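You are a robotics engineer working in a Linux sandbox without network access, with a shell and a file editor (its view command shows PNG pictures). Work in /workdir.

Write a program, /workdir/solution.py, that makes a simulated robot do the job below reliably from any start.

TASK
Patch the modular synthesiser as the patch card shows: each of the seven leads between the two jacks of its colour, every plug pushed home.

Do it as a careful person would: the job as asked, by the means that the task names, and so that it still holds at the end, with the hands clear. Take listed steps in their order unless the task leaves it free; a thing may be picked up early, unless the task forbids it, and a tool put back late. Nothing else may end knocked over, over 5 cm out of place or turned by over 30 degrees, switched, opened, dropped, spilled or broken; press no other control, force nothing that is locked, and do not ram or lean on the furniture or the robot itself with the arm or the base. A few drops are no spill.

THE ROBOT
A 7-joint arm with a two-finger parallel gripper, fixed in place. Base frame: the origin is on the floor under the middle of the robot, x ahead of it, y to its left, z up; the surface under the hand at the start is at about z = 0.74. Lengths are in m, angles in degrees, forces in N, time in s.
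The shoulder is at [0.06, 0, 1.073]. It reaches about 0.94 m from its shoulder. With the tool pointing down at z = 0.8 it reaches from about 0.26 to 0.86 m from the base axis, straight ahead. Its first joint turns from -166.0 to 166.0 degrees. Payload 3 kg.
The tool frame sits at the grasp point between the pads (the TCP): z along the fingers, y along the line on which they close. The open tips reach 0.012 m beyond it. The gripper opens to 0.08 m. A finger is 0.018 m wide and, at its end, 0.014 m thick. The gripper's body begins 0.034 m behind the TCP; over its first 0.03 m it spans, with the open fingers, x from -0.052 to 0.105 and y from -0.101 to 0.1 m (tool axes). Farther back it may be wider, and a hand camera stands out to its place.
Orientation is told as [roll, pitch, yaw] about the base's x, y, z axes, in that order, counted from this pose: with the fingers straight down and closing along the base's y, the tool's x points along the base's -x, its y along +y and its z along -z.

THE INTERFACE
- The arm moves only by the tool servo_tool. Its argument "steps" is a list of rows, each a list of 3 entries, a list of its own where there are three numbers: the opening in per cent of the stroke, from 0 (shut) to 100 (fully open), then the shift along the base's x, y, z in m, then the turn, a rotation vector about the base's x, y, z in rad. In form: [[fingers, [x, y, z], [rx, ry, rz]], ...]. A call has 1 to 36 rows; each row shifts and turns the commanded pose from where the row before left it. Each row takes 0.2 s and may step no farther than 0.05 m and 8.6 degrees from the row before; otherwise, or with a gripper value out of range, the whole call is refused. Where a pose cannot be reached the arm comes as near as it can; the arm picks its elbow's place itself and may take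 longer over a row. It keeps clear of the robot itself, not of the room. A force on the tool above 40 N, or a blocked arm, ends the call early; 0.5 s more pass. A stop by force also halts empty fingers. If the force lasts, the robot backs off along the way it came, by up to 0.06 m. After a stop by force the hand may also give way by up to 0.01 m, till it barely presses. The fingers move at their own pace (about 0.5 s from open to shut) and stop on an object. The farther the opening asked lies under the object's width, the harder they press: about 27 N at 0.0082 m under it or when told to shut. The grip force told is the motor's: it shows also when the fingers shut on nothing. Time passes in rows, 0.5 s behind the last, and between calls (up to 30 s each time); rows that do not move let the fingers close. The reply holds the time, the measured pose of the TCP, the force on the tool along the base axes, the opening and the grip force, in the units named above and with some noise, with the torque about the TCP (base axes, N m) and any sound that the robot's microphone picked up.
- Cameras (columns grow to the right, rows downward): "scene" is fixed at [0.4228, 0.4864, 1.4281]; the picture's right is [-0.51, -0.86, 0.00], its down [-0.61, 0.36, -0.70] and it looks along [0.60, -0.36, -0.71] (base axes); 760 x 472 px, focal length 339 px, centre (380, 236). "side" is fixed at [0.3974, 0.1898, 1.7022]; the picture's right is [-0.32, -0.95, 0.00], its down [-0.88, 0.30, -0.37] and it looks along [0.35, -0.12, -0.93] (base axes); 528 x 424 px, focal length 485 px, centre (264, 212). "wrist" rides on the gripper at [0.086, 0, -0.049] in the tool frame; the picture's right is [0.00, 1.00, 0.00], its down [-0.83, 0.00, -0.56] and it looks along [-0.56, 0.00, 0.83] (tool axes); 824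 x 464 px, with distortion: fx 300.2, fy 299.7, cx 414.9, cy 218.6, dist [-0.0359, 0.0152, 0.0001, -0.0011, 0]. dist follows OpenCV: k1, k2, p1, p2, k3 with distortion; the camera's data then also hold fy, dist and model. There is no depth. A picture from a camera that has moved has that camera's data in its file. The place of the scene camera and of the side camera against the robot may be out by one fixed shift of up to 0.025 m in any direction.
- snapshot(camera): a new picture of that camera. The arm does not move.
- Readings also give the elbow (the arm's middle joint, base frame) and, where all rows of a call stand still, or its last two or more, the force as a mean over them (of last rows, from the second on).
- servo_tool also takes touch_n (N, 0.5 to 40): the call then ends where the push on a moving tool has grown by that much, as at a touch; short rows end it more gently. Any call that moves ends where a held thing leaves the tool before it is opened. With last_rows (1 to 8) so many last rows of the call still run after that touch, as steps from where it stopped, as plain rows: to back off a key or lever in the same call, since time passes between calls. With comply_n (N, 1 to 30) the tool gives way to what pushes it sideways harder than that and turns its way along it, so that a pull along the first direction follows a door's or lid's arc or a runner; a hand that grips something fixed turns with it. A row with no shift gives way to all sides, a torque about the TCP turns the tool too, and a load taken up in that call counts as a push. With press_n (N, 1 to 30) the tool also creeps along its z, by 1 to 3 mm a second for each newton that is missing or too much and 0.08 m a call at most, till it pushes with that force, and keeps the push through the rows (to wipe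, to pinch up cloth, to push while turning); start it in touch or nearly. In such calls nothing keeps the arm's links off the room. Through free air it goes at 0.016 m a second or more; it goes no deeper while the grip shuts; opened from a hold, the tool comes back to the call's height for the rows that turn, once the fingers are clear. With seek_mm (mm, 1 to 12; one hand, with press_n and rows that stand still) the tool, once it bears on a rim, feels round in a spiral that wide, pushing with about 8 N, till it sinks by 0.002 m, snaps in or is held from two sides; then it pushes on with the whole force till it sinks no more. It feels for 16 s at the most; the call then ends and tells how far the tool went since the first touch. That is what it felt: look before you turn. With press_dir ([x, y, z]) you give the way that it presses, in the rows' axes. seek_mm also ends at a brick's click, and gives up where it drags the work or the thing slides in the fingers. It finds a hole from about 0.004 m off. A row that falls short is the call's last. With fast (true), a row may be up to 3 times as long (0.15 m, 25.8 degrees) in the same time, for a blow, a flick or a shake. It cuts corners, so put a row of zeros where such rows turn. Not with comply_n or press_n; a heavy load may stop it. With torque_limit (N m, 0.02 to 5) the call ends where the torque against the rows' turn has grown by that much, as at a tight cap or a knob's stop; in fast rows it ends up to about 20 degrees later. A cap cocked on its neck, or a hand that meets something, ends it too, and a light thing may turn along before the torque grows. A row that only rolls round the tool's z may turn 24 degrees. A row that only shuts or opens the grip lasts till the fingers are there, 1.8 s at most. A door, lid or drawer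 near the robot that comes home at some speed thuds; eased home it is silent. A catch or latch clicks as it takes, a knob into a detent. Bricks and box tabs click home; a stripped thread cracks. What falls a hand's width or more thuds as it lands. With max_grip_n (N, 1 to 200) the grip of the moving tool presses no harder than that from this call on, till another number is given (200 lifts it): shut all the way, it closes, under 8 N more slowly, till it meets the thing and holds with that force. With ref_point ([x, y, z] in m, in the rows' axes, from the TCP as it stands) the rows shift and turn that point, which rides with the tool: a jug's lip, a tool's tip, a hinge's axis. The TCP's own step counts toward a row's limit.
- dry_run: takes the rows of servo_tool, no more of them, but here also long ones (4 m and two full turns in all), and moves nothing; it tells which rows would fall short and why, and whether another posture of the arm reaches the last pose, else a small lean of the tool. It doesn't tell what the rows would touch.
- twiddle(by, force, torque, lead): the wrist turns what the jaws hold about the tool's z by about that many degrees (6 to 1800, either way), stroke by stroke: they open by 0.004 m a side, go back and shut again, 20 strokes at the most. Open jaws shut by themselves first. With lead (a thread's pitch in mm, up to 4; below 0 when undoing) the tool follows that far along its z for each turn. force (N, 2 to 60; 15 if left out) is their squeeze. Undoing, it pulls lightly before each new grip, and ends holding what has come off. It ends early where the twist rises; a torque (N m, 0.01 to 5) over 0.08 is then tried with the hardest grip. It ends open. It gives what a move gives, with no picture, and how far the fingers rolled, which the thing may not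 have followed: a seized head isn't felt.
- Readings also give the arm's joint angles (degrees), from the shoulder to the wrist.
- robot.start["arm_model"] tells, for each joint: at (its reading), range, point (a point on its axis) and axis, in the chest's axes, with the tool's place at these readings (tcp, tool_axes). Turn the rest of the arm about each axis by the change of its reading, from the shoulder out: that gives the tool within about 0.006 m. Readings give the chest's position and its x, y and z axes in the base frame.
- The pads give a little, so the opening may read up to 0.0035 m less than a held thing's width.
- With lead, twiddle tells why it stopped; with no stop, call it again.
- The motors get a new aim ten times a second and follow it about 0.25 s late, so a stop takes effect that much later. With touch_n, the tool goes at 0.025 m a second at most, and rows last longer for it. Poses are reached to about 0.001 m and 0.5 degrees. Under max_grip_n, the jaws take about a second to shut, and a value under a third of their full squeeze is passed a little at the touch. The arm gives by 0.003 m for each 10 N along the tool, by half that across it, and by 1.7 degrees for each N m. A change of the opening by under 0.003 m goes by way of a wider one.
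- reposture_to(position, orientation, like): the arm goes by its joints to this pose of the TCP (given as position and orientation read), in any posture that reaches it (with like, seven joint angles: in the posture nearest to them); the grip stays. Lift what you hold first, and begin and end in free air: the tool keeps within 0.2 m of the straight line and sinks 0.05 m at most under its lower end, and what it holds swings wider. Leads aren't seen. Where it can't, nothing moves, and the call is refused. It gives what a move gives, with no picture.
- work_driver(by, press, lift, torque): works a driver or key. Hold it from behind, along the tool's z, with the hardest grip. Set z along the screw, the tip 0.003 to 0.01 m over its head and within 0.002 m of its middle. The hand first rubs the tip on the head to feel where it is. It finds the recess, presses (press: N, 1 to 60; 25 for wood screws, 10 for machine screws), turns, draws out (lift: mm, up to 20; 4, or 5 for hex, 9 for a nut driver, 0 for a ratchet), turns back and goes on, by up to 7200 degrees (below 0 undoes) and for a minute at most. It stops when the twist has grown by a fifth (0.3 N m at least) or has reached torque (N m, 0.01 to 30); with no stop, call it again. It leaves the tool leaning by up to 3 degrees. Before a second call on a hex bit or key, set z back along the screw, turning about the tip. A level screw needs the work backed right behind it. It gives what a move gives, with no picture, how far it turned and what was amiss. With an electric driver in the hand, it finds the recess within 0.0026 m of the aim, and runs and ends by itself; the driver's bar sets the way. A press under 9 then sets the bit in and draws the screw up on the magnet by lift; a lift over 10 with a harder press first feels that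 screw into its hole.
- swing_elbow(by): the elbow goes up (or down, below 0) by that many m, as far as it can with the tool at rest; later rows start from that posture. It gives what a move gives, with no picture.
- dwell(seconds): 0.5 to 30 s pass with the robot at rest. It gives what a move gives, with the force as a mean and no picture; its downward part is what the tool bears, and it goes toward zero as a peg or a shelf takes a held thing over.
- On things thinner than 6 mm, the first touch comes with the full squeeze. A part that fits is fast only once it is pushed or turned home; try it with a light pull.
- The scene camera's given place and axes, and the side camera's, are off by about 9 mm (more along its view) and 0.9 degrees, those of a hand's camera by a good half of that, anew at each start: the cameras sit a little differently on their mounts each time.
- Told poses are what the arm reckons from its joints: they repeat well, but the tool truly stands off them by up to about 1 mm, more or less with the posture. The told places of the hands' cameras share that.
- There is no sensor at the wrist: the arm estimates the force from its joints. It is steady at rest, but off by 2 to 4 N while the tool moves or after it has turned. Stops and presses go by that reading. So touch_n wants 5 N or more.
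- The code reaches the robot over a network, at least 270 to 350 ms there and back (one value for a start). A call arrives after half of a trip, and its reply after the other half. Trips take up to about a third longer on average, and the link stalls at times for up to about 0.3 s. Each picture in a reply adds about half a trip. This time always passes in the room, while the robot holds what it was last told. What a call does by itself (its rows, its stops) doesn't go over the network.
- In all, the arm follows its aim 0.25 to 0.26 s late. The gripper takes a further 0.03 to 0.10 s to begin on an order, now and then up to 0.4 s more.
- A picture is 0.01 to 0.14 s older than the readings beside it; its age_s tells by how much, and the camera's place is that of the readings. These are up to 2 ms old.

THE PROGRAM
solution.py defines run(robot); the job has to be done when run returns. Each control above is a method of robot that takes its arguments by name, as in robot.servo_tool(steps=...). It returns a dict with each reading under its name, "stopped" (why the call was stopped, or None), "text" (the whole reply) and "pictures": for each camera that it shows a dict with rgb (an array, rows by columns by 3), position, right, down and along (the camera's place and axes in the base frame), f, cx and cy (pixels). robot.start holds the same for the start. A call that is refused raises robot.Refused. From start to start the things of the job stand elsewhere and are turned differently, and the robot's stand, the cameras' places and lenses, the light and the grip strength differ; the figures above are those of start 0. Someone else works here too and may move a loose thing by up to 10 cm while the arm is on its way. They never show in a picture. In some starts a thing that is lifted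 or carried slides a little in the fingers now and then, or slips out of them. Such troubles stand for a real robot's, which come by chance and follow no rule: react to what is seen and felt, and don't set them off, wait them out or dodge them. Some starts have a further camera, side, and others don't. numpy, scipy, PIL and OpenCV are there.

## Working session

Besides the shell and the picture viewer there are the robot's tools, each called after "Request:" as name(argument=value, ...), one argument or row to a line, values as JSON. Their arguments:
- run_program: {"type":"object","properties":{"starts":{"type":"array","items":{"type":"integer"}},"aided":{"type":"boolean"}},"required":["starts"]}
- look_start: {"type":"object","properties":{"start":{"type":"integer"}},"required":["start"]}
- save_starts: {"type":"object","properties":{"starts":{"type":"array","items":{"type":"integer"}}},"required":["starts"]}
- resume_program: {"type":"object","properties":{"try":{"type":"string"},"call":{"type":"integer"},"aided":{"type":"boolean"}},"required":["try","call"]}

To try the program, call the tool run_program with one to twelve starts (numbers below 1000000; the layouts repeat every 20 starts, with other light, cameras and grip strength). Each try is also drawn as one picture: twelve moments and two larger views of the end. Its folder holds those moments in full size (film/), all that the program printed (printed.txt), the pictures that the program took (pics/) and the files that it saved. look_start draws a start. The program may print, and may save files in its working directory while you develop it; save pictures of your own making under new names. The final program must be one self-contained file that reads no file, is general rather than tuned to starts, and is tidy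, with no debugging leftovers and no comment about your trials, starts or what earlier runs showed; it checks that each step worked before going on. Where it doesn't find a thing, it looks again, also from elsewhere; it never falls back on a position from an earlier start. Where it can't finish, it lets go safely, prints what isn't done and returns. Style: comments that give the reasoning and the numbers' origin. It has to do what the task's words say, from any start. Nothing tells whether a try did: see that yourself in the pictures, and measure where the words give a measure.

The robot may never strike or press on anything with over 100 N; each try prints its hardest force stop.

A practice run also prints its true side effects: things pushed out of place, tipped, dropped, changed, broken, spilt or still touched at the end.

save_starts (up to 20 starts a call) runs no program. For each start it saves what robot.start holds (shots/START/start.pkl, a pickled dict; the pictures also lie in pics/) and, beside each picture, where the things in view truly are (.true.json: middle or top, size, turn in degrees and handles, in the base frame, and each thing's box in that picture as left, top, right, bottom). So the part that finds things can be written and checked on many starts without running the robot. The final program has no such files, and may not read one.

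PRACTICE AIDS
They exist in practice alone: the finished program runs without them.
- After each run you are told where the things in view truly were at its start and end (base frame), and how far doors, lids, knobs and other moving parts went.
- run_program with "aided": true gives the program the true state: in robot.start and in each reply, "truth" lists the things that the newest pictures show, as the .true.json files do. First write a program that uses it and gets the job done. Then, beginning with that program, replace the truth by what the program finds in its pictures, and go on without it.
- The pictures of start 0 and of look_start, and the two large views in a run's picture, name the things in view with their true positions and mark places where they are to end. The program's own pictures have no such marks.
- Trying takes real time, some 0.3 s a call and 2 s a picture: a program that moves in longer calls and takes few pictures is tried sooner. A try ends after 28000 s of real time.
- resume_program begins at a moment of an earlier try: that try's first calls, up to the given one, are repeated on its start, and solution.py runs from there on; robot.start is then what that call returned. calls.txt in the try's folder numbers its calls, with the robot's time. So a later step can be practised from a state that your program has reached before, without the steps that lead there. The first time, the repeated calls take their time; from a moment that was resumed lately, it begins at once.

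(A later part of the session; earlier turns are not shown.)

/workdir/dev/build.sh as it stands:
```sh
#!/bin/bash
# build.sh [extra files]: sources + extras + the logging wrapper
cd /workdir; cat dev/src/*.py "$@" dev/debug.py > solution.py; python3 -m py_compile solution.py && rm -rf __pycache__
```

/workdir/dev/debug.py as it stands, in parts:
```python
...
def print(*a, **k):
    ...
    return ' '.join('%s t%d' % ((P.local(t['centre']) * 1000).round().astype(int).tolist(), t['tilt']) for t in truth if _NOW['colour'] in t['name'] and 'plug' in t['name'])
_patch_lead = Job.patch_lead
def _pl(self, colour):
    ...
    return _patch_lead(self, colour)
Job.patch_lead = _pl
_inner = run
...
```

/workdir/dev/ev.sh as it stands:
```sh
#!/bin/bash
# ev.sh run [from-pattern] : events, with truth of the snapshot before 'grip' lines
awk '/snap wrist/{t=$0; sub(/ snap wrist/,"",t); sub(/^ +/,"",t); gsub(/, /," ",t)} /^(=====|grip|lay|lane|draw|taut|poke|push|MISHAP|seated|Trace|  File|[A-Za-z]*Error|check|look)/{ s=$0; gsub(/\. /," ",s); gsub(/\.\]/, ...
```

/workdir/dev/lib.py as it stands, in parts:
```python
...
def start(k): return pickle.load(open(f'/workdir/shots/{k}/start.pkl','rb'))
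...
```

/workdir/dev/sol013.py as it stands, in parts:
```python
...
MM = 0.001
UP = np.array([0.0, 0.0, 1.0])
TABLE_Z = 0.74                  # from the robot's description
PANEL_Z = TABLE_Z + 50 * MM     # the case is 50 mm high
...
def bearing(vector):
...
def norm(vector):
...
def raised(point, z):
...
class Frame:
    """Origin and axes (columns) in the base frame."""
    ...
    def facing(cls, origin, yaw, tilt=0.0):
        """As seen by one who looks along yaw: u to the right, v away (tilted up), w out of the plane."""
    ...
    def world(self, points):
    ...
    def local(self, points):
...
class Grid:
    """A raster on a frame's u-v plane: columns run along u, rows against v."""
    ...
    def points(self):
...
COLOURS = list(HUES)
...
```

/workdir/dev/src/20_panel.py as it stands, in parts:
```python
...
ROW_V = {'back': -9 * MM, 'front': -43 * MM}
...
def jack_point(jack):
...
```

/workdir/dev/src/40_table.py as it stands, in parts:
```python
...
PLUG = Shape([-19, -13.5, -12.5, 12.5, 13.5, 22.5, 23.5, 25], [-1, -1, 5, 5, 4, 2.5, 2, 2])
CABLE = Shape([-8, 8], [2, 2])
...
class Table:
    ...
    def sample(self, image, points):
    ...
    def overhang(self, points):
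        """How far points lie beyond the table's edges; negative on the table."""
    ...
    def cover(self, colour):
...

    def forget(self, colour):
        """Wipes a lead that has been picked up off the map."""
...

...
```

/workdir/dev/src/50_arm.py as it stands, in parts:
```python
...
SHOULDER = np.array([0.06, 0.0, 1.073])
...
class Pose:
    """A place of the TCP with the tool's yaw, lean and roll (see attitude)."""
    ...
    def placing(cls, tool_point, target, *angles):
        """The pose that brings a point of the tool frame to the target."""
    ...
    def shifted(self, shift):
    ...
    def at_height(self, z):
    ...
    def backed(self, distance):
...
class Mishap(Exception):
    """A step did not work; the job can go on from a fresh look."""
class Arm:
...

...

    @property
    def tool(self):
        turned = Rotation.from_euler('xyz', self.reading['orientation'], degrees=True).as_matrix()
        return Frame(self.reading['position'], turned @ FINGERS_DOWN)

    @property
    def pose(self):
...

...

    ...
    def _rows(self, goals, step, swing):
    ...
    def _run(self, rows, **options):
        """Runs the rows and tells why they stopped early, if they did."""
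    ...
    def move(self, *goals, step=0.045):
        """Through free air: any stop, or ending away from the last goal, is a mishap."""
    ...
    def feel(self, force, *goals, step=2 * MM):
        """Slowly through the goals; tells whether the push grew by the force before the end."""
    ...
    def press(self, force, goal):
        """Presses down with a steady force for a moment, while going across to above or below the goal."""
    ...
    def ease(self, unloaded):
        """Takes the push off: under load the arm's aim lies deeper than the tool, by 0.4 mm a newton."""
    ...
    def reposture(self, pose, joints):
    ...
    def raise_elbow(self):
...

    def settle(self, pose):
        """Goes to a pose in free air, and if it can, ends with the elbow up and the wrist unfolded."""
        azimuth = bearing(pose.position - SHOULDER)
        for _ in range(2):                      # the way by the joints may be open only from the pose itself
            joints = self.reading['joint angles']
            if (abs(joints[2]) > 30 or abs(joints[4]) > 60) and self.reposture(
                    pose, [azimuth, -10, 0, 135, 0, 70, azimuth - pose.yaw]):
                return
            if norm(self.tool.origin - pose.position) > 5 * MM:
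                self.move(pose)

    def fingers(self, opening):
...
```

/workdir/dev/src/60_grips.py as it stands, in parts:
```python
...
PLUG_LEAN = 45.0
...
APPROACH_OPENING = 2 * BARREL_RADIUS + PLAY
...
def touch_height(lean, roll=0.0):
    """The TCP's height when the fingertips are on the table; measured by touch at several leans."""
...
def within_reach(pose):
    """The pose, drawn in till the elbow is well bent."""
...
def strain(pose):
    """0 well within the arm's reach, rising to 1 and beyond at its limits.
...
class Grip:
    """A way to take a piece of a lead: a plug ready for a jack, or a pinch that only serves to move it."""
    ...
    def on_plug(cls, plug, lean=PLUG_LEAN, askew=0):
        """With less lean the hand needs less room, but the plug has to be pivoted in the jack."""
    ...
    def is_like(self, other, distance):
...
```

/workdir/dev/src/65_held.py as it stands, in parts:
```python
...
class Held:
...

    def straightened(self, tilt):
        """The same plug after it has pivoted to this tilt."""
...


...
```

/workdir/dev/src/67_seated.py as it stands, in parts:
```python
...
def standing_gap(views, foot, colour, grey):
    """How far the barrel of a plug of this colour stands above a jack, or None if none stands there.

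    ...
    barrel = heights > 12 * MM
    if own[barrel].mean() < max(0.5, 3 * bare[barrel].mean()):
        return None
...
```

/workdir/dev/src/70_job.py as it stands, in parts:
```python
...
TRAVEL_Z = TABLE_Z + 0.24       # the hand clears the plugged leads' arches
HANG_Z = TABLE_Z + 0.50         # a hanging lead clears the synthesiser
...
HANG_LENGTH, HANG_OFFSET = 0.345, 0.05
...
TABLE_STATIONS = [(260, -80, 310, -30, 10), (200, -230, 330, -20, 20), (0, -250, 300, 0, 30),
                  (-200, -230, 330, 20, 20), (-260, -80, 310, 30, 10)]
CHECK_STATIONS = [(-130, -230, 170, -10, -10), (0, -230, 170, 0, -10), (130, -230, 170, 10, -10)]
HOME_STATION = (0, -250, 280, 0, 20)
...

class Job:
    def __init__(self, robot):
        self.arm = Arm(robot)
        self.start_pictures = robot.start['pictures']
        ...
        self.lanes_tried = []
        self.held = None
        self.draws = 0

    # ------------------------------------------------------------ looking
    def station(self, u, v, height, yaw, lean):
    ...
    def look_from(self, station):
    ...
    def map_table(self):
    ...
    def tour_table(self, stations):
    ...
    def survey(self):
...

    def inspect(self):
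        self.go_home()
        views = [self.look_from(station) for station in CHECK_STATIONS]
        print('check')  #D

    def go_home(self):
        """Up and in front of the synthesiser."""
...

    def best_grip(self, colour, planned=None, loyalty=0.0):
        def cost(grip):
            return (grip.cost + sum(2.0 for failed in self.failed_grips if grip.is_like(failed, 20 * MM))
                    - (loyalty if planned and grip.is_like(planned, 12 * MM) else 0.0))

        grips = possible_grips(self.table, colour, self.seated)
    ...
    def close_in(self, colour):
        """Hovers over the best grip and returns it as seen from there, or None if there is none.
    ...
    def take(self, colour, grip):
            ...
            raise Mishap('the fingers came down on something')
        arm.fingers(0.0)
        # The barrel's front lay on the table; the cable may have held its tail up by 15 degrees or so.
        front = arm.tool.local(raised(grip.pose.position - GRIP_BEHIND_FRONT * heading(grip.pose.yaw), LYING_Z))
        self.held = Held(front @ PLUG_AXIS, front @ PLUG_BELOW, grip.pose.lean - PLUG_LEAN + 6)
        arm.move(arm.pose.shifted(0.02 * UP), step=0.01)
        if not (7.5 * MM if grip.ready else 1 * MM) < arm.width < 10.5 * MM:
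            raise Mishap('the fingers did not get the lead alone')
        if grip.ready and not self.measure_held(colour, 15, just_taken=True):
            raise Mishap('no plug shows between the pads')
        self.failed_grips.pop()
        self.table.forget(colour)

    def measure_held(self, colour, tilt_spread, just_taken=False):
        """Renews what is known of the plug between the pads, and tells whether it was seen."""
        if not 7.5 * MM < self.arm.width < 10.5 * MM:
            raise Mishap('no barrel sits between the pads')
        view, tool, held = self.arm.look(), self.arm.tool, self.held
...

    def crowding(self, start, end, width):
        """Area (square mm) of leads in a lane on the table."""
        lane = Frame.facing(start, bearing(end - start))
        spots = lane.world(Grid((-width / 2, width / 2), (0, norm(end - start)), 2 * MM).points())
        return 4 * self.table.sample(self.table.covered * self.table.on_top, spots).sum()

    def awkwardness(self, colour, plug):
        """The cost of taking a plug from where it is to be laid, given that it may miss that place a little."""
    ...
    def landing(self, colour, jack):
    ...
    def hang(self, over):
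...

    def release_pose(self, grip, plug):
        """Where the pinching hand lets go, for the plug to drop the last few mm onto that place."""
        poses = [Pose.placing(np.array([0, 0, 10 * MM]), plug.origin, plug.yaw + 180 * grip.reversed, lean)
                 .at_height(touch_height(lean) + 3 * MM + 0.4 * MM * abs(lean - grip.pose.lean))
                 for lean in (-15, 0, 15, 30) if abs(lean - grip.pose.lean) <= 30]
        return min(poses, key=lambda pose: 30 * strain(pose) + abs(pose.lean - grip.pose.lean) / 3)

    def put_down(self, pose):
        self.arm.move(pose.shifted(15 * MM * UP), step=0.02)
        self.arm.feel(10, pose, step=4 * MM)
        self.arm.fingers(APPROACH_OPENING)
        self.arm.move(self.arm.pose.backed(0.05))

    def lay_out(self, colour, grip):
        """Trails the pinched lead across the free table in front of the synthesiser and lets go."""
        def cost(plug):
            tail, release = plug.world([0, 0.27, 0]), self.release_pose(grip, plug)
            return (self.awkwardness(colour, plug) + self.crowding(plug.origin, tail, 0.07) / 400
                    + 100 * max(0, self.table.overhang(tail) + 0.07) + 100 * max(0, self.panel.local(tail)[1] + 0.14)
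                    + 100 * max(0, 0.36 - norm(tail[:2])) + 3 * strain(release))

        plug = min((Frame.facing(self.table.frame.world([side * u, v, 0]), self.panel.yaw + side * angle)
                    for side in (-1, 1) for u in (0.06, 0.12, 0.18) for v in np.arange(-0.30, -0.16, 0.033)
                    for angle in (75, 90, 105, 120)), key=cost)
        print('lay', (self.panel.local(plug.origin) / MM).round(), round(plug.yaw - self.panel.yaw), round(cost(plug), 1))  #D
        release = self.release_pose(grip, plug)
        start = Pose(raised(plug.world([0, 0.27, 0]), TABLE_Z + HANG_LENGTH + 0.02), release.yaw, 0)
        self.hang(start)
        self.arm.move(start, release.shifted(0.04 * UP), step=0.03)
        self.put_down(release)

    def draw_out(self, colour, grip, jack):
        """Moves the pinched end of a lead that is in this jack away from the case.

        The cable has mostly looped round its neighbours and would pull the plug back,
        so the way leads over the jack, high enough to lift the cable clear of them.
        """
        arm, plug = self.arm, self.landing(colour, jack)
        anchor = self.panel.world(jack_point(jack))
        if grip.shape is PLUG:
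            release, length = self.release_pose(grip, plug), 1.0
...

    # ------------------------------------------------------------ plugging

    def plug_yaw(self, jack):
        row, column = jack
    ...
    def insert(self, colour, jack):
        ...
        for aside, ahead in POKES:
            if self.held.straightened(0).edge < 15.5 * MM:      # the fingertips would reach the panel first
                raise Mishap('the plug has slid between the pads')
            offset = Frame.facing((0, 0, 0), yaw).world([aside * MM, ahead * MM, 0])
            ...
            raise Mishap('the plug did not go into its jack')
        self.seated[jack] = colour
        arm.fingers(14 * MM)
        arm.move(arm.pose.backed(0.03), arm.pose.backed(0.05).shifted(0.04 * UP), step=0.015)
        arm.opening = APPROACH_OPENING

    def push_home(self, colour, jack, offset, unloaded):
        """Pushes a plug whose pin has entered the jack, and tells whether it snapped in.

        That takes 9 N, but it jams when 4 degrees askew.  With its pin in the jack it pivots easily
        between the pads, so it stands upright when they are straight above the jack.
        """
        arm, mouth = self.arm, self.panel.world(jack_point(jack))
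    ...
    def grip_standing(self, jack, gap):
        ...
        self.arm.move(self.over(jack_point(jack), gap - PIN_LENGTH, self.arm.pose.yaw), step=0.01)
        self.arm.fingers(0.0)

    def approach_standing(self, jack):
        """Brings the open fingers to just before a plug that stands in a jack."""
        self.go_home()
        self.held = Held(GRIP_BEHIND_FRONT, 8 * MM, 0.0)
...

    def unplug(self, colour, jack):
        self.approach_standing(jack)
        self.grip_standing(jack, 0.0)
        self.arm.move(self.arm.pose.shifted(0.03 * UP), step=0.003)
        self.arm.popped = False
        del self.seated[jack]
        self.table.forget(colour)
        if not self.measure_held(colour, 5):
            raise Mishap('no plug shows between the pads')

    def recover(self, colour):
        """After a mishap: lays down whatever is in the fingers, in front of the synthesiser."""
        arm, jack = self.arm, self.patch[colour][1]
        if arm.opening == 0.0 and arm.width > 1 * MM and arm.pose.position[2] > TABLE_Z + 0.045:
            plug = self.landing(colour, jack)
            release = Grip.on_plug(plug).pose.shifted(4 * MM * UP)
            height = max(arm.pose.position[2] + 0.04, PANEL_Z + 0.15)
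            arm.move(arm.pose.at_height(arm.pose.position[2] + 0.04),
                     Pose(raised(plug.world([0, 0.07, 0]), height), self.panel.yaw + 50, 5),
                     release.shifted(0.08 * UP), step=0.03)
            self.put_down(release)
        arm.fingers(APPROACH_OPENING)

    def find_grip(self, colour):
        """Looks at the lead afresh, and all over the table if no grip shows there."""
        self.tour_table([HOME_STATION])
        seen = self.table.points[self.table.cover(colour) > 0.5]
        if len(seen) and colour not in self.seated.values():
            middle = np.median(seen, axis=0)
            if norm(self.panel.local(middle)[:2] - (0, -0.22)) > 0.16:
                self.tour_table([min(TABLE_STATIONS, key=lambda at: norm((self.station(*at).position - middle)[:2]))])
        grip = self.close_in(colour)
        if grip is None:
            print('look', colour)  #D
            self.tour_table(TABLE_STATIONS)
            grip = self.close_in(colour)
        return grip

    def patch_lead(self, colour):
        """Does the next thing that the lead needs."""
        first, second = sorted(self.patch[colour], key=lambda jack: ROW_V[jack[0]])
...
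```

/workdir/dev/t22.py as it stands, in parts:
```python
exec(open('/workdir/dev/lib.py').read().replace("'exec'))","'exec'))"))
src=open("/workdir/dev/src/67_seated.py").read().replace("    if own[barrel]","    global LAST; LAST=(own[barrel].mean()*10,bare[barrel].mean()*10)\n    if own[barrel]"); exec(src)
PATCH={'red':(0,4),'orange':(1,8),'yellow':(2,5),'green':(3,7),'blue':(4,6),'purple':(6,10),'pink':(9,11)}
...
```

```bash
cd /workdir; cp -r dev/src dev/src_021; python3 - <<'E'
import re
def sub(path, old, new, count=1):
    s=open(path).read(); assert s.count(old)>=1, (path, old[:60]); open(path,'w').write(s.replace(old,new,count))
sub('dev/src/67_seated.py',"max(0.5, 3 * bare","max(0.4, 2 * bare")
T='dev/src/40_table.py'
sub(T,'''    def forget(self, colour):''','''    def lead(self, colour):
        """Where a lead lies, without the specks and fringes that other things add to its colour."""
        _, labels, sizes, _ = cv2.connectedComponentsWithStats((self.cover(colour) > 0.6).astype(np.uint8))
        return (labels > 0) & (sizes[:, cv2.CC_STAT_AREA] > 100)[labels]

    def crossing(self, colour):
        """The other leads that touch this one."""
        beside = cv2.dilate(self.lead(colour).astype(np.uint8), np.ones((11, 11))) > 0
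        return {other for other in COLOURS if other != colour and (beside & self.lead(other)).any()}

    def forget(self, colour):''')
A='dev/src/50_arm.py'
sub(A,'''    def settle(self, pose):
        """Goes to a pose in free air, and if it can, ends with the elbow up and the wrist unfolded."""
        azimuth = bearing(pose.position - SHOULDER)
        for _ in range(2):                      # the way by the joints may be open only from the pose itself
            joints = self.reading['joint angles']
            if (abs(joints[2]) > 30 or abs(joints[4]) > 60) and self.reposture(
                    pose, [azimuth, -10, 0, 135, 0, 70, azimuth - pose.yaw]):
                return
            if norm(self.tool.origin - pose.position) > 5 * MM:
                self.move(pose)
''','''    def unfold(self, pose):
        """Goes to a pose by the joints, ending with the elbow up and the wrist straight; tells whether it could."""
        azimuth = bearing(pose.position - SHOULDER)
        return self.reposture(pose, [azimuth, -10, 0, 135, 0, 70, azimuth - pose.yaw])

    def settle(self, pose):
        """Goes to a pose in free air, and leaves a twisted posture on the way if it can."""
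        for _ in range(2):                      # the way by the joints may be open only from the pose itself
            joints = self.reading['joint angles']
            if (abs(joints[2]) > 30 or abs(joints[4]) > 60) and self.unfold(pose):
                return
            if norm(self.tool.origin - pose.position) > 5 * MM:
                self.move(pose)

    def unwind(self, height):
        """Frees an arm that has come to its joints' limits: up as well as it can, and then by the joints."""
        height = max(height, self.tool.origin[2])
        self._run(self._rows([self.pose.at_height(height)], 0.03, 7.5))
        position = raised(self.tool.origin, height)
        if not self.unfold(within_reach(Pose(position, bearing(position - SHOULDER), 0))):
            self.raise_elbow()
''')
J='dev/src/70_job.py'
sub(J,'''        self.held = None
        self.draws = 0
''','''        self.proud = set()                      # jacks whose plugs would not go home
        self.carried = None                     # the colour in the fingers, and the grip it was taken with
        self.held = None
        self.crossed = {colour: set() for colour in COLOURS}      # the leads that lay across each when it was taken
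        self.fetches = dict.fromkeys(COLOURS, 0)                  # how often the hand has gone for its second plug
''')
sub(J,'''    def inspect(self):
        self.go_home()
        views = [self.look_from(station) for station in CHECK_STATIONS]
        print('check')  #D

''','')
sub(J,'''    def best_grip(self, colour, planned=None, loyalty=0.0):
        def cost(grip):
            return (grip.cost + sum(2.0 for failed in self.failed_grips if grip.is_like(failed, 20 * MM))
                    - (loyalty if planned and grip.is_like(planned, 12 * MM) else 0.0))
''','''    def best_grip(self, colour, planned=None, loyalty=0.0):
        def cost(grip):
            return (grip.cost + sum(2.0 for failed in self.failed_grips if grip.is_like(failed, 20 * MM))
                    - (loyalty if planned and grip.is_like(planned, 12 * MM) else 0.0))
''')
sub(J,'''        arm.fingers(0.0)
        # The barrel's front''','''        arm.fingers(0.0)
        self.carried = colour, grip
        # The barrel's front''')
sub(J,'''        if grip.ready and not self.measure_held(colour, 15, just_taken=True):
            raise Mishap('no plug shows between the pads')
        self.failed_grips.pop()
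        self.table.forget(colour)
''','''        if grip.ready and not (self.measure_held(colour, 15, just_taken=True) and self.held.stands_out):
            raise Mishap('no plug stands out between the pads')
        self.failed_grips.pop()
        crossing = self.table.crossing(colour) - set(self.seated.values())
        print('crossing', crossing)  #D
        self.crossed[colour] |= crossing
        for moved in crossing | {colour}:
            self.table.forget(moved)
''')
sub('dev/src/65_held.py','''    def straightened(self, tilt):''','''    @property
    def stands_out(self):
        """Whether the barrel reaches the panel before the fingertips do."""
        return self.straightened(0).edge > 15.5 * MM

    def straightened(self, tilt):''')
sub(J,'''            if self.held.straightened(0).edge < 15.5 * MM:      # the fingertips would reach the panel first
''','''            if not self.held.stands_out:
''')
sub(J,'''    def crowding(self, start, end, width):
        """Area (square mm) of leads in a lane on the table."""
        lane = Frame.facing(start, bearing(end - start))
        spots = lane.world(Grid((-width / 2, width / 2), (0, norm(end - start)), 2 * MM).points())
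        return 4 * self.table.sample(self.table.covered * self.table.on_top, spots).sum()
''','''    def crowding(self, start, end, width, cover=None):
        """Area (square mm) of all leads, or of this cover, in a lane on the table."""
        lane = Frame.facing(start, bearing(end - start))
        spots = lane.world(Grid((-width / 2, width / 2), (0, norm(end - start)), 2 * MM).points())
        return 4 * self.table.sample(self.table.covered * self.table.on_top if cover is None else cover, spots).sum()
''')
s=open(J).read()
a=s.index('    def release_pose'); b=s.index('    # ------------------------------------------------------------ plugging')
s=s[:a]+'''    def release_pose(self, grip, plug):
        """Where the hand lets go, for the plug to drop the last few mm onto that place."""
        if grip.ready:
            return Grip.on_plug(plug, np.clip(PLUG_LEAN + self.held.tilt, 20, PLUG_LEAN)).pose.shifted(4 * MM * UP)
        poses = [Pose.placing(np.array([0, 0, 10 * MM]), plug.origin, plug.yaw + 180 * grip.reversed, lean)
                 .at_height(touch_height(lean) + 3 * MM + 0.4 * MM * abs(lean - grip.pose.lean))
                 for lean in (-15, 0, 15, 30) if abs(lean - grip.pose.lean) <= 30]
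        return min(poses, key=lambda pose: 30 * strain(pose) + abs(pose.lean - grip.pose.lean) / 3)

    def put_down(self, pose):
        self.arm.move(pose.shifted(15 * MM * UP), step=0.02)
        self.arm.feel(10, pose, step=4 * MM)
        self.arm.fingers(APPROACH_OPENING)
        self.carried = None
        self.arm.move(self.arm.pose.backed(0.05))

    def lay_out(self, colour, grip):
        """Trails the held lead across the free table in front of the synthesiser and lets go."""
        def cost(plug):
            tail, release = plug.world([0, 0.27, 0]), self.release_pose(grip, plug)
            return (self.awkwardness(colour, plug) + self.crowding(plug.origin, tail, 0.07) / 400
                    + sum(self.crowding(plug.origin, tail, 0.1, cover) for cover in half_done) / 50
                    + 100 * max(0, self.table.overhang(tail) + 0.07) + 100 * max(0, self.panel.local(tail)[1] + 0.14)
                    + 100 * max(0, 0.36 - norm(tail[:2])) + 3 * strain(release))

        half_done = [self.table.cover(other) for other in self.missing() if self.plugged(other)]
        plug = min((Frame.facing(self.table.frame.world([side * u, v, 0]), self.panel.yaw + side * angle)
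                    for side in (-1, 1) for u in (0.06, 0.12, 0.18, 0.27) for v in np.arange(-0.30, -0.16, 0.033)
                    for angle in (75, 90, 105, 120)), key=cost)
        print('lay', (self.panel.local(plug.origin) / MM).round(), round(plug.yaw - self.panel.yaw), round(cost(plug), 1))  #D
        release = self.release_pose(grip, plug)
        way = [Pose(raised(plug.world([0, 0.27, 0]), TABLE_Z + HANG_LENGTH + 0.02), release.yaw, 0)]
        if grip.shape is CABLE:                 # short ends, stood on the table, would spring up over the fingers
            way.append(way[0].at_height(TABLE_Z + 0.2))
        self.hang(way[0])
        self.arm.move(*way, release.shifted(0.04 * UP), step=0.03)
        self.put_down(release)

    def draw_out(self, colour, grip, jack):
        """Lays the held end of a lead that is in this jack on the table, well away from the case.

        The cable has mostly looped round its neighbours and would pull at them, so the way
        leads over the jack, high enough to lift the cable clear.
        """
        arm, plug = self.arm, self.landing(colour, jack)
        anchor = self.panel.world(jack_point(jack))
        if grip.shape is PLUG:
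            release, length = self.release_pose(grip, plug), 1.0
        else:                                   # how much cable lies beyond the pinch isn't known
            way = plug.origin - grip.piece.origin
            release, length = grip.pose.shifted(way * min(1.0, 0.06 / norm(way)) + 4 * MM * UP), 0.6
        print('draw', (self.panel.local(plug.origin) / MM).round(), (release.angles - (self.panel.yaw, 0, 0)).round())  #D

        def above(share, height):
            place = anchor + share * (release.position - anchor)
            return Pose(raised(place, PANEL_Z + height * length), release.yaw, max(release.lean, 0) * share)

        if self.over_panel():                   # straight up, with the hand turned aside for the wrist to unfold
            swung = self.panel.yaw + 50
            arm.move(arm.pose.shifted(0.04 * UP),
                     Pose(raised((arm.pose.position + anchor) / 2, PANEL_Z + 0.2), swung, -10), step=0.03)
            top = Pose(above(0.1, 0.295).position, swung - 10, 0)
        else:                                   # from 0.09 m up, the hand's body turns above the seated plugs
            arm.move(arm.pose.at_height(TABLE_Z + 0.09), above(0.5, 0.2), step=0.03)
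            top = above(0.35, 0.295)
        if arm.feel(7, top, step=5 * MM):       # a seated plug comes out at 8 N
            print('taut', arm.pose.position[2] - PANEL_Z)  #D
        share = (arm.pose.position[2] - PANEL_Z) / length / 0.295
        arm.move(above(0.75, 0.23 * share), above(1.0, 0.12), step=0.02)
        self.put_down(release)

    def set_down(self):
        """Lays the lead in the fingers where it is easy to take again."""
        colour, grip = self.carried
        if self.plugged(colour):
            self.draw_out(colour, grip, self.plugged(colour))
        else:
            self.lay_out(colour, grip)

    def rider(self, colour, jack):
        """A lead that was wound into this one and has come along with it to the front of this jack, or None."""
        self.tour_table([HOME_STATION])
        foot = self.panel.world(jack_point(jack) - (0, 0.08, 0))
        for other in sorted(self.crossed[colour] - set(self.seated.values())):
            self.crossed[colour].remove(other)
            if (norm(self.table.points[self.table.lead(other)][:, :2] - foot[:2]) < 0.09).any():
                return other
        return None

    def pull_off(self, rider, jack):
        """Draws a lead off the one in this jack.  Both are 0.35 m long, so 0.55 m from the jack they have parted."""
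        arm, grip = self.arm, self.find_grip(rider)
        if grip is None:
            return
        self.take(rider, grip)
        u, pose = jack_point(jack)[0], arm.pose
        aside = -1 if u > 0 else 1
        arm.move(pose.at_height(TABLE_Z + 0.09),
                 Pose(self.panel.world([u + aside * 0.05, -0.28, 0.12]), pose.yaw, 10),
                 Pose(self.panel.world([u + aside * 0.27, -0.28, HANG_Z - PANEL_Z]), self.panel.yaw, 10), step=0.02)
        arm.move(self.station(*HOME_STATION).at_height(HANG_Z))
        self.map_table()
        self.table.forget(rider)
        self.lay_out(rider, grip)

'''+s[b:]
s=s.replace('''        self.seated[jack] = colour
        arm.fingers(14 * MM)
        arm.move(arm.pose.backed(0.03), arm.pose.backed(0.05).shifted(0.04 * UP), step=0.015)
        arm.opening = APPROACH_OPENING
''','''        self.seated[jack] = colour
        self.leave_plug()

    def leave_plug(self):
        """Opens the fingers just enough to pass between the neighbours, and backs out."""
        arm = self.arm
        arm.fingers(14 * MM)
        self.carried = None
        arm.move(arm.pose.backed(0.03), arm.pose.backed(0.05).shifted(0.04 * UP), step=0.015)
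        arm.opening = APPROACH_OPENING
''')
s=s.replace('''    def plug_yaw(self, jack):''','''    def over_panel(self):
        """Whether the hand is at work on the panel: only there does it lean back."""
        return self.arm.pose.lean < -20

    def plug_yaw(self, jack):''')
a=s.index('    def unplug(self')
s=s[:a]+'''    def unplug(self, colour, jack):
        self.approach_standing(jack)
        self.grip_standing(jack, 0.0)
        self.arm.move(self.arm.pose.shifted(0.03 * UP), step=0.003)
        if not self.arm.popped:
            raise Mishap('the plug did not come out')
        self.arm.popped = False
        del self.seated[jack]
        self.carried = colour, Grip.on_plug(self.panel)
        self.table.forget(colour)
        self.measure_held(colour, 5)

    def push_standing(self, jack, gap):
        self.approach_standing(jack)
        self.grip_standing(jack, gap)
        unloaded = self.arm.load
        if self.arm.width > 7.5 * MM:
            self.arm.press(13, self.arm.pose)
            self.arm.ease(unloaded)
        self.leave_plug()

    def inspect(self):
        """Looks at every jack of the patch, notes what is in it, and pushes home what stands proud."""
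        self.arm.popped = False
        for pushes_left in (2, 1, 0):
            self.go_home()
            views = [self.look_from(station) for station in CHECK_STATIONS]
            gaps = {(jack, colour): standing_gap(views, self.panel.world(jack_point(jack)), colour, self.grey)
                    for colour, jacks in self.patch.items() for jack in jacks}
            print('check', [None if gap is None else round(gap / MM, 1) for gap in gaps.values()])  #D
            # Seated plugs read up to 1.5 mm.  One that wasn't heard to snap in gets a push all the same.
            loose = {jack: gap for (jack, _), gap in gaps.items()
                     if gap is not None and (gap > 2.5 * MM or jack not in self.seated)}
            self.seated = {jack: colour for (jack, colour), gap in gaps.items() if gap is not None}
            self.proud = set(loose)
            if not (loose and pushes_left):
                return
            for jack, gap in loose.items():
                self.push_standing(jack, max(gap, 0.0))

    # ------------------------------------------------------------ the whole

    def plugged(self, colour):
        """The jack of a half-patched lead, or None."""
        return next((jack for jack in self.patch[colour] if jack in self.seated), None)

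    def missing(self):
        """The leads that are not yet in both their jacks, in the order of their back jacks from the left."""
        colours = [colour for colour, jacks in self.patch.items() if not all(jack in self.seated for jack in jacks)]
        return sorted(colours, key=lambda colour: self.patch[colour][0][1])

    def find_grip(self, colour):
        """Looks at the lead afresh, and all over the table if no grip shows there."""
        self.tour_table([HOME_STATION])
        seen = self.table.points[self.table.cover(colour) > 0.5]
        if len(seen) and not self.plugged(colour):
            middle = np.median(seen, axis=0)
            if norm(self.panel.local(middle)[:2] - (0, -0.22)) > 0.16:
                self.tour_table([min(TABLE_STATIONS, key=lambda at: norm((self.station(*at).position - middle)[:2]))])
        grip = self.close_in(colour)
        if grip is None:
            print('look', colour)  #D
            self.tour_table(TABLE_STATIONS)
            grip = self.close_in(colour)
        return grip

    def start_lead(self, colour, first):
        grip = self.find_grip(colour)
        if grip is None:
            raise Mishap('the lead is not in sight, or not within reach')
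        self.take(colour, grip)
        if not grip.ready:
            self.lay_out(colour, grip)
        else:
            self.carry_first(colour, first)
            self.insert(colour, first)

    def finish_lead(self, colour, first, second):
        rider = self.crossed[colour] and self.rider(colour, first)
        if rider:
            print('rider', rider)  #D
            self.pull_off(rider, first)
            return
        self.fetches[colour] += 1
        grip = self.find_grip(colour)
        if grip is None:
            self.fetches[colour] = FETCHES
            return
        self.take(colour, grip)
        if not grip.ready:
            self.draw_out(colour, grip, first)
        else:
            self.carry_second(first, second)
            self.insert(colour, second)

    def advance(self, colour):
        """Does the next thing that the lead needs."""
        first, second = sorted(self.patch[colour], key=lambda jack: ROW_V[jack[0]])
        if not self.plugged(colour):
            self.fetches[colour] = 0
            self.start_lead(colour, first)
        elif first in self.seated and self.fetches[colour] < FETCHES:
            self.finish_lead(colour, first, second)
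        else:                                   # the free end is out of the hand's reach: begin again
            self.unplug(colour, self.plugged(colour))
            self.fetches[colour] = 0
            self.carry_first(colour, first)
            self.insert(colour, first)

    def recover(self):
        """After a mishap: lays down whatever is in the fingers, and frees the arm."""
        arm = self.arm
        for _ in range(3):
            try:
                if self.carried and arm.width > 1 * MM and arm.pose.position[2] > TABLE_Z + 0.045:
                    self.set_down()
                elif self.over_panel():
                    self.leave_plug()
                else:
                    arm.fingers(APPROACH_OPENING)
                self.carried = None
                self.go_home()
                return
            except Mishap as mishap:
                print('MISHAP in recover', mishap)  #D
                arm.unwind(TRAVEL_Z)
        arm.fingers(APPROACH_OPENING)
        self.carried = None

    def attempt(self, step, *arguments):
        """Runs a step and tells whether it went as planned."""
        try:
            step(*arguments)
            return True
        except Mishap as mishap:
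            print('MISHAP', *arguments, mishap)  #D
            self.trouble, self.doubt = str(mishap), self.over_panel()
            self.recover()
            return False

    def run(self):
        self.survey()
        for _ in range(ROUNDS):
            steps_left = dict.fromkeys(self.patch, STEPS)
            while any(steps_left[colour] for colour in self.missing()):
                colour = next(colour for colour in self.missing() if steps_left[colour])
                print('=====', colour, len(self.seated))  #D
                steps_left[colour] -= 1
                self.doubt = False
                self.attempt(self.advance, colour)
                if self.arm.popped or self.doubt:
                    print('MISHAP pop' * self.arm.popped)  #D
                    self.attempt(self.inspect)
            if self.attempt(self.inspect) and not self.missing():
                break
        self.attempt(self.go_home)
        print('seated', len(self.seated), self.proud)  #D


def run(robot):
    Job(robot).run()
'''
s=s.replace('''

class Job:''','''
ROUNDS, STEPS = 2, 12           # a lead needs two steps when all goes well
FETCHES = 4                     # goes at a second plug, before the first is pulled out again


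class Job:''')
open(J,'w').write(s)
sub('dev/debug.py','''_patch_lead = Job.patch_lead''','''_patch_lead = Job.advance''')
sub('dev/debug.py','''Job.patch_lead = _pl''','''Job.advance = _pl''')
E
sed -i 's/|check|look)/|check|look|rider|crossing)/' dev/ev.sh; sed -n 1,30p dev/stat.py; cat dev/src/30_card.py | tail -30
```

```text
import sys,re,glob,numpy as np
FR=dict(red=0,orange=1,yellow=2,green=3,blue=4,purple=6,pink=9)
for d in sorted(glob.glob(f'/workdir/runs/{sys.argv[1]}_start*')):
    L=open(d+'/log.txt').read().split('\n'); out=[]; col=None; pend=None; truth=''
    for l in L:
        if l.startswith('====='):
            c=l.split()[1]
            if c!=col: out.append('\n  '+c[:3]+':')
            col=c
        elif 'snap wrist' in l: truth=l
        elif l.startswith('lane'): pend='L%s>'%l.split()[-1]
        elif l.startswith('draw'): pend='D>'
        elif l.startswith('lay'): out.append('lay')
        elif l.startswith('taut'): out.append('T'+l[4:].replace(' ','')[:9])
        elif l.startswith('poke'): out.append('.' if int(l.split()[-1])<6 else '(%s)'%l.split()[-1])
        elif l.startswith('push'): out.append(('R' if 'regrip' in l else '')+('S' if 'snap' in l else 'j'))
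        elif l.startswith('MISHAP'): out.append('!'+''.join(w[0] for w in l.split()[2:7])); pend=None
        elif l.startswith('grip') and pend:
            u=(FR[col]-5.5)*28; ps=[tuple(map(int,m)) for m in re.findall(r'\[(-?\d+), (-?\d+), (-?\d+)\] t(\d+)',truth)]
            ps=[p for p in ps if not (abs(p[0]-u)<4 and abs(p[1]+43)<4)]
            if not ps: g=re.findall(r'-?\d+',l); ps=[(int(g[0]),int(g[1]),0,-1)]
            p=ps[0]; out.append('%s(%d,%d t%d %s)'%(pend,p[0]-u,-43-p[1],p[3],l.split()[2][0]+re.findall(r'-?\d+',l.split(']')[1])[1])); pend=None
    print(d.split('/')[-1],' '.join(out).replace('. ','.'))
    soft = blur(view.rgb, 0.7)

    def search(middle, pitch, slide, yaws, distances):
        v_range = (0.03, 0.225)                 # the synthesiser may hide the foot, the fingers the top
        pattern = blur(sketch_card(Grid((-0.204, 0.204), v_range, pitch)), 0.8)
        points = Grid((-0.204 - slide, 0.204 + slide), v_range, pitch).points()
        best = (-1.0, None)
        for yaw in middle.yaw + yaws:
            for distance in distances:
                plane = Frame.facing(middle.origin + distance * heading(yaw), yaw, CARD_TILT)
                scores = cv2.matchTemplate(view.sample(plane.world(points), soft), pattern, cv2.TM_CCOEFF_NORMED)
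                score, column, _ = peak(scores)
                if score > best[0]:
                    best = (score, Frame(plane.world([column * pitch - slide, 0, 0]), plane.axes))
        return best

    behind = Frame.facing(raised(panel.origin, TABLE_Z), panel.yaw)
    _, card = search(behind, 6 * MM, 0.21, np.arange(-30, 31, 3), np.arange(0.07, 0.34, 0.009))
    return search(card, 3 * MM, 0.012, np.arange(-3, 4), np.arange(-8, 9, 2) * MM)


def read_card(view, card, grey):
    """{colour: its two jacks}, or None unless each colour is on just two dots."""
    spots = Grid((-4 * MM, 4 * MM), (-4 * MM, 4 * MM), 2 * MM).points().reshape(-1, 3)
    dots = view.sample(card.world([dot_point(jack) + spots for jack in JACKS]))
    known = np.array(list(HUES.values()) + [(0.0, 0.0)])        # unused jacks are white
    nearest = norm(np.median(hue(dots) - grey, axis=1)[:, None] - known).argmin(1)
    patch = {colour: [jack for jack, number in zip(JACKS, nearest) if number == COLOURS.index(colour)]
             for colour in COLOURS}
    return patch if all(len(jacks) == 2 for jacks in patch.values()) else None
```

```bash
cd /workdir; python3 - <<'E'
def sub(path, old, new, count=1):
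    s=open(path).read(); assert s.count(old)>=1, (path, old[:60]); open(path,'w').write(s.replace(old,new,count))
J='dev/src/70_job.py'
sub(J,'''        self.arm.move(self.arm.pose.shifted(0.03 * UP), step=0.003)
        if not self.arm.popped:
            raise Mishap('the plug did not come out')
        self.arm.popped = False
        del self.seated[jack]
        self.carried = colour, Grip.on_plug(self.panel)
        self.table.forget(colour)
        self.measure_held(colour, 5)
''','''        self.arm.move(self.arm.pose.shifted(0.03 * UP), step=0.003)
        self.arm.popped = False
        self.measure_held(colour, 5)
        del self.seated[jack]
        self.carried = colour, Grip.on_plug(self.panel)
        self.table.forget(colour)
''')
sub(J,'''        self.arm.fingers(0.0)

    def approach_standing''','''        self.arm.fingers(0.0)
        if not self.arm.holds_barrel:
            raise Mishap('the fingers did not get the standing plug')

    def approach_standing''')
sub(J,'''        if self.arm.width > 7.5 * MM:
            self.arm.press(13, self.arm.pose)
            self.arm.ease(unloaded)
''','''        self.arm.press(13, self.arm.pose)
        self.arm.ease(unloaded)
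''')
sub(J,'''        if not 7.5 * MM < self.arm.width < 10.5 * MM:
            raise Mishap('no barrel''','''        if not self.arm.holds_barrel:
            raise Mishap('no barrel''')
sub(J,'''        if not (7.5 * MM if grip.ready else 1 * MM) < arm.width < 10.5 * MM:
''','''        if not (arm.holds_barrel if grip.ready else 1 * MM < arm.width < 10.5 * MM):
''')
sub('dev/src/50_arm.py','''    @property
    def load(self):''','''    @property
    def holds_barrel(self):
        """The pads give, so a 10 mm barrel reads about 9 mm; sleeve and cable read under 7."""
        return 7.5 * MM < self.width < 10.5 * MM

    @property
    def load(self):''')
sub(J,'''        self.held = None
        self.crossed''','''        self.held = None
        self.trouble, self.doubt = None, False  # the last mishap, and whether it may have changed the patch
        self.crossed''')
E
cat > dev/mkexp.py <<'E'
import pickle,sys
pos={tuple(pickle.load(open(f'/workdir/shots/{k}/start.pkl','rb'))['position'][:2]):k for k in range(20)}
print('_POS=',pos)
print("def which(robot): return min(_POS.items(), key=lambda e: norm(np.array(e[0])-robot.start['position'][:2]))[1]")
E
python3 dev/mkexp.py > dev/which.py; cut -c1-200 dev/which.py
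cat > dev/exp_fault.py <<'E'
def run(robot):
    k = which(robot); job = Job(robot); arm = job.arm
    only = {3: ['green', 'orange'], 6: ['green', 'orange'], 11: ['red', 'blue'], 4: ['red', 'yellow', 'blue'], 2: ['red', 'yellow', 'blue'], 14: ['red', 'yellow', 'blue']}[k]
    missing = job.missing
    job.missing = lambda: [c for c in missing() if c in only]
    done = set(); insert = job.insert
    def once(tag):
        if tag in done: return False
        done.add(tag); print('FAULT', tag); return True
    def insert2(colour, jack):
        if k == 4 and colour == 'red' and jack[0] == 'front' and once('a'): raise Mishap('fault first')
        if k == 4 and colour == 'blue' and jack[0] == 'back' and once('b'): raise Mishap('fault second')
        if k == 2 and colour == 'yellow' and jack[0] == 'back' and once('c'):
            arm.fingers(0.018); arm.fingers(0.0); raise Mishap('fault drop second')
        if k == 14 and colour == 'blue' and jack[0] == 'front' and once('f'):
            arm.fingers(0.018); arm.fingers(0.0); raise Mishap('fault drop first')
        insert(colour, jack)
        if k == 14 and colour == 'red' and jack[0] == 'front' and once('d'): job.fetches[colour] = 9
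        if k == 4 and colour == 'blue' and jack[0] == 'back' and once('e'):
            del job.seated[('back', 5)], job.seated[('front', 2)]; arm.popped = True
    job.insert = insert2
    job.run()
E
sed -i 's/|rider|crossing)/|rider|crossing|FAULT)/' dev/ev.sh; dev/build.sh dev/which.py dev/exp_fault.py; python3 -m pyflakes solution.py 2>&1 | head
```

```text
_POS= {(0.5309, -0.1513): 0, (0.397, 0.1043): 1, (0.3733, -0.1056): 2, (0.4923, -0.0039): 3, (0.3611, -0.3239): 4, (0.4707, 0.1176): 5, (0.4503, 0.2486): 6, (0.4536, -0.1733): 7, (0.4731, 0.107): 8, (
def which(robot): return min(_POS.items(), key=lambda e: norm(np.array(e[0])-robot.start['position'][:2]))[1]
python3.13: No module named pyflakes
```

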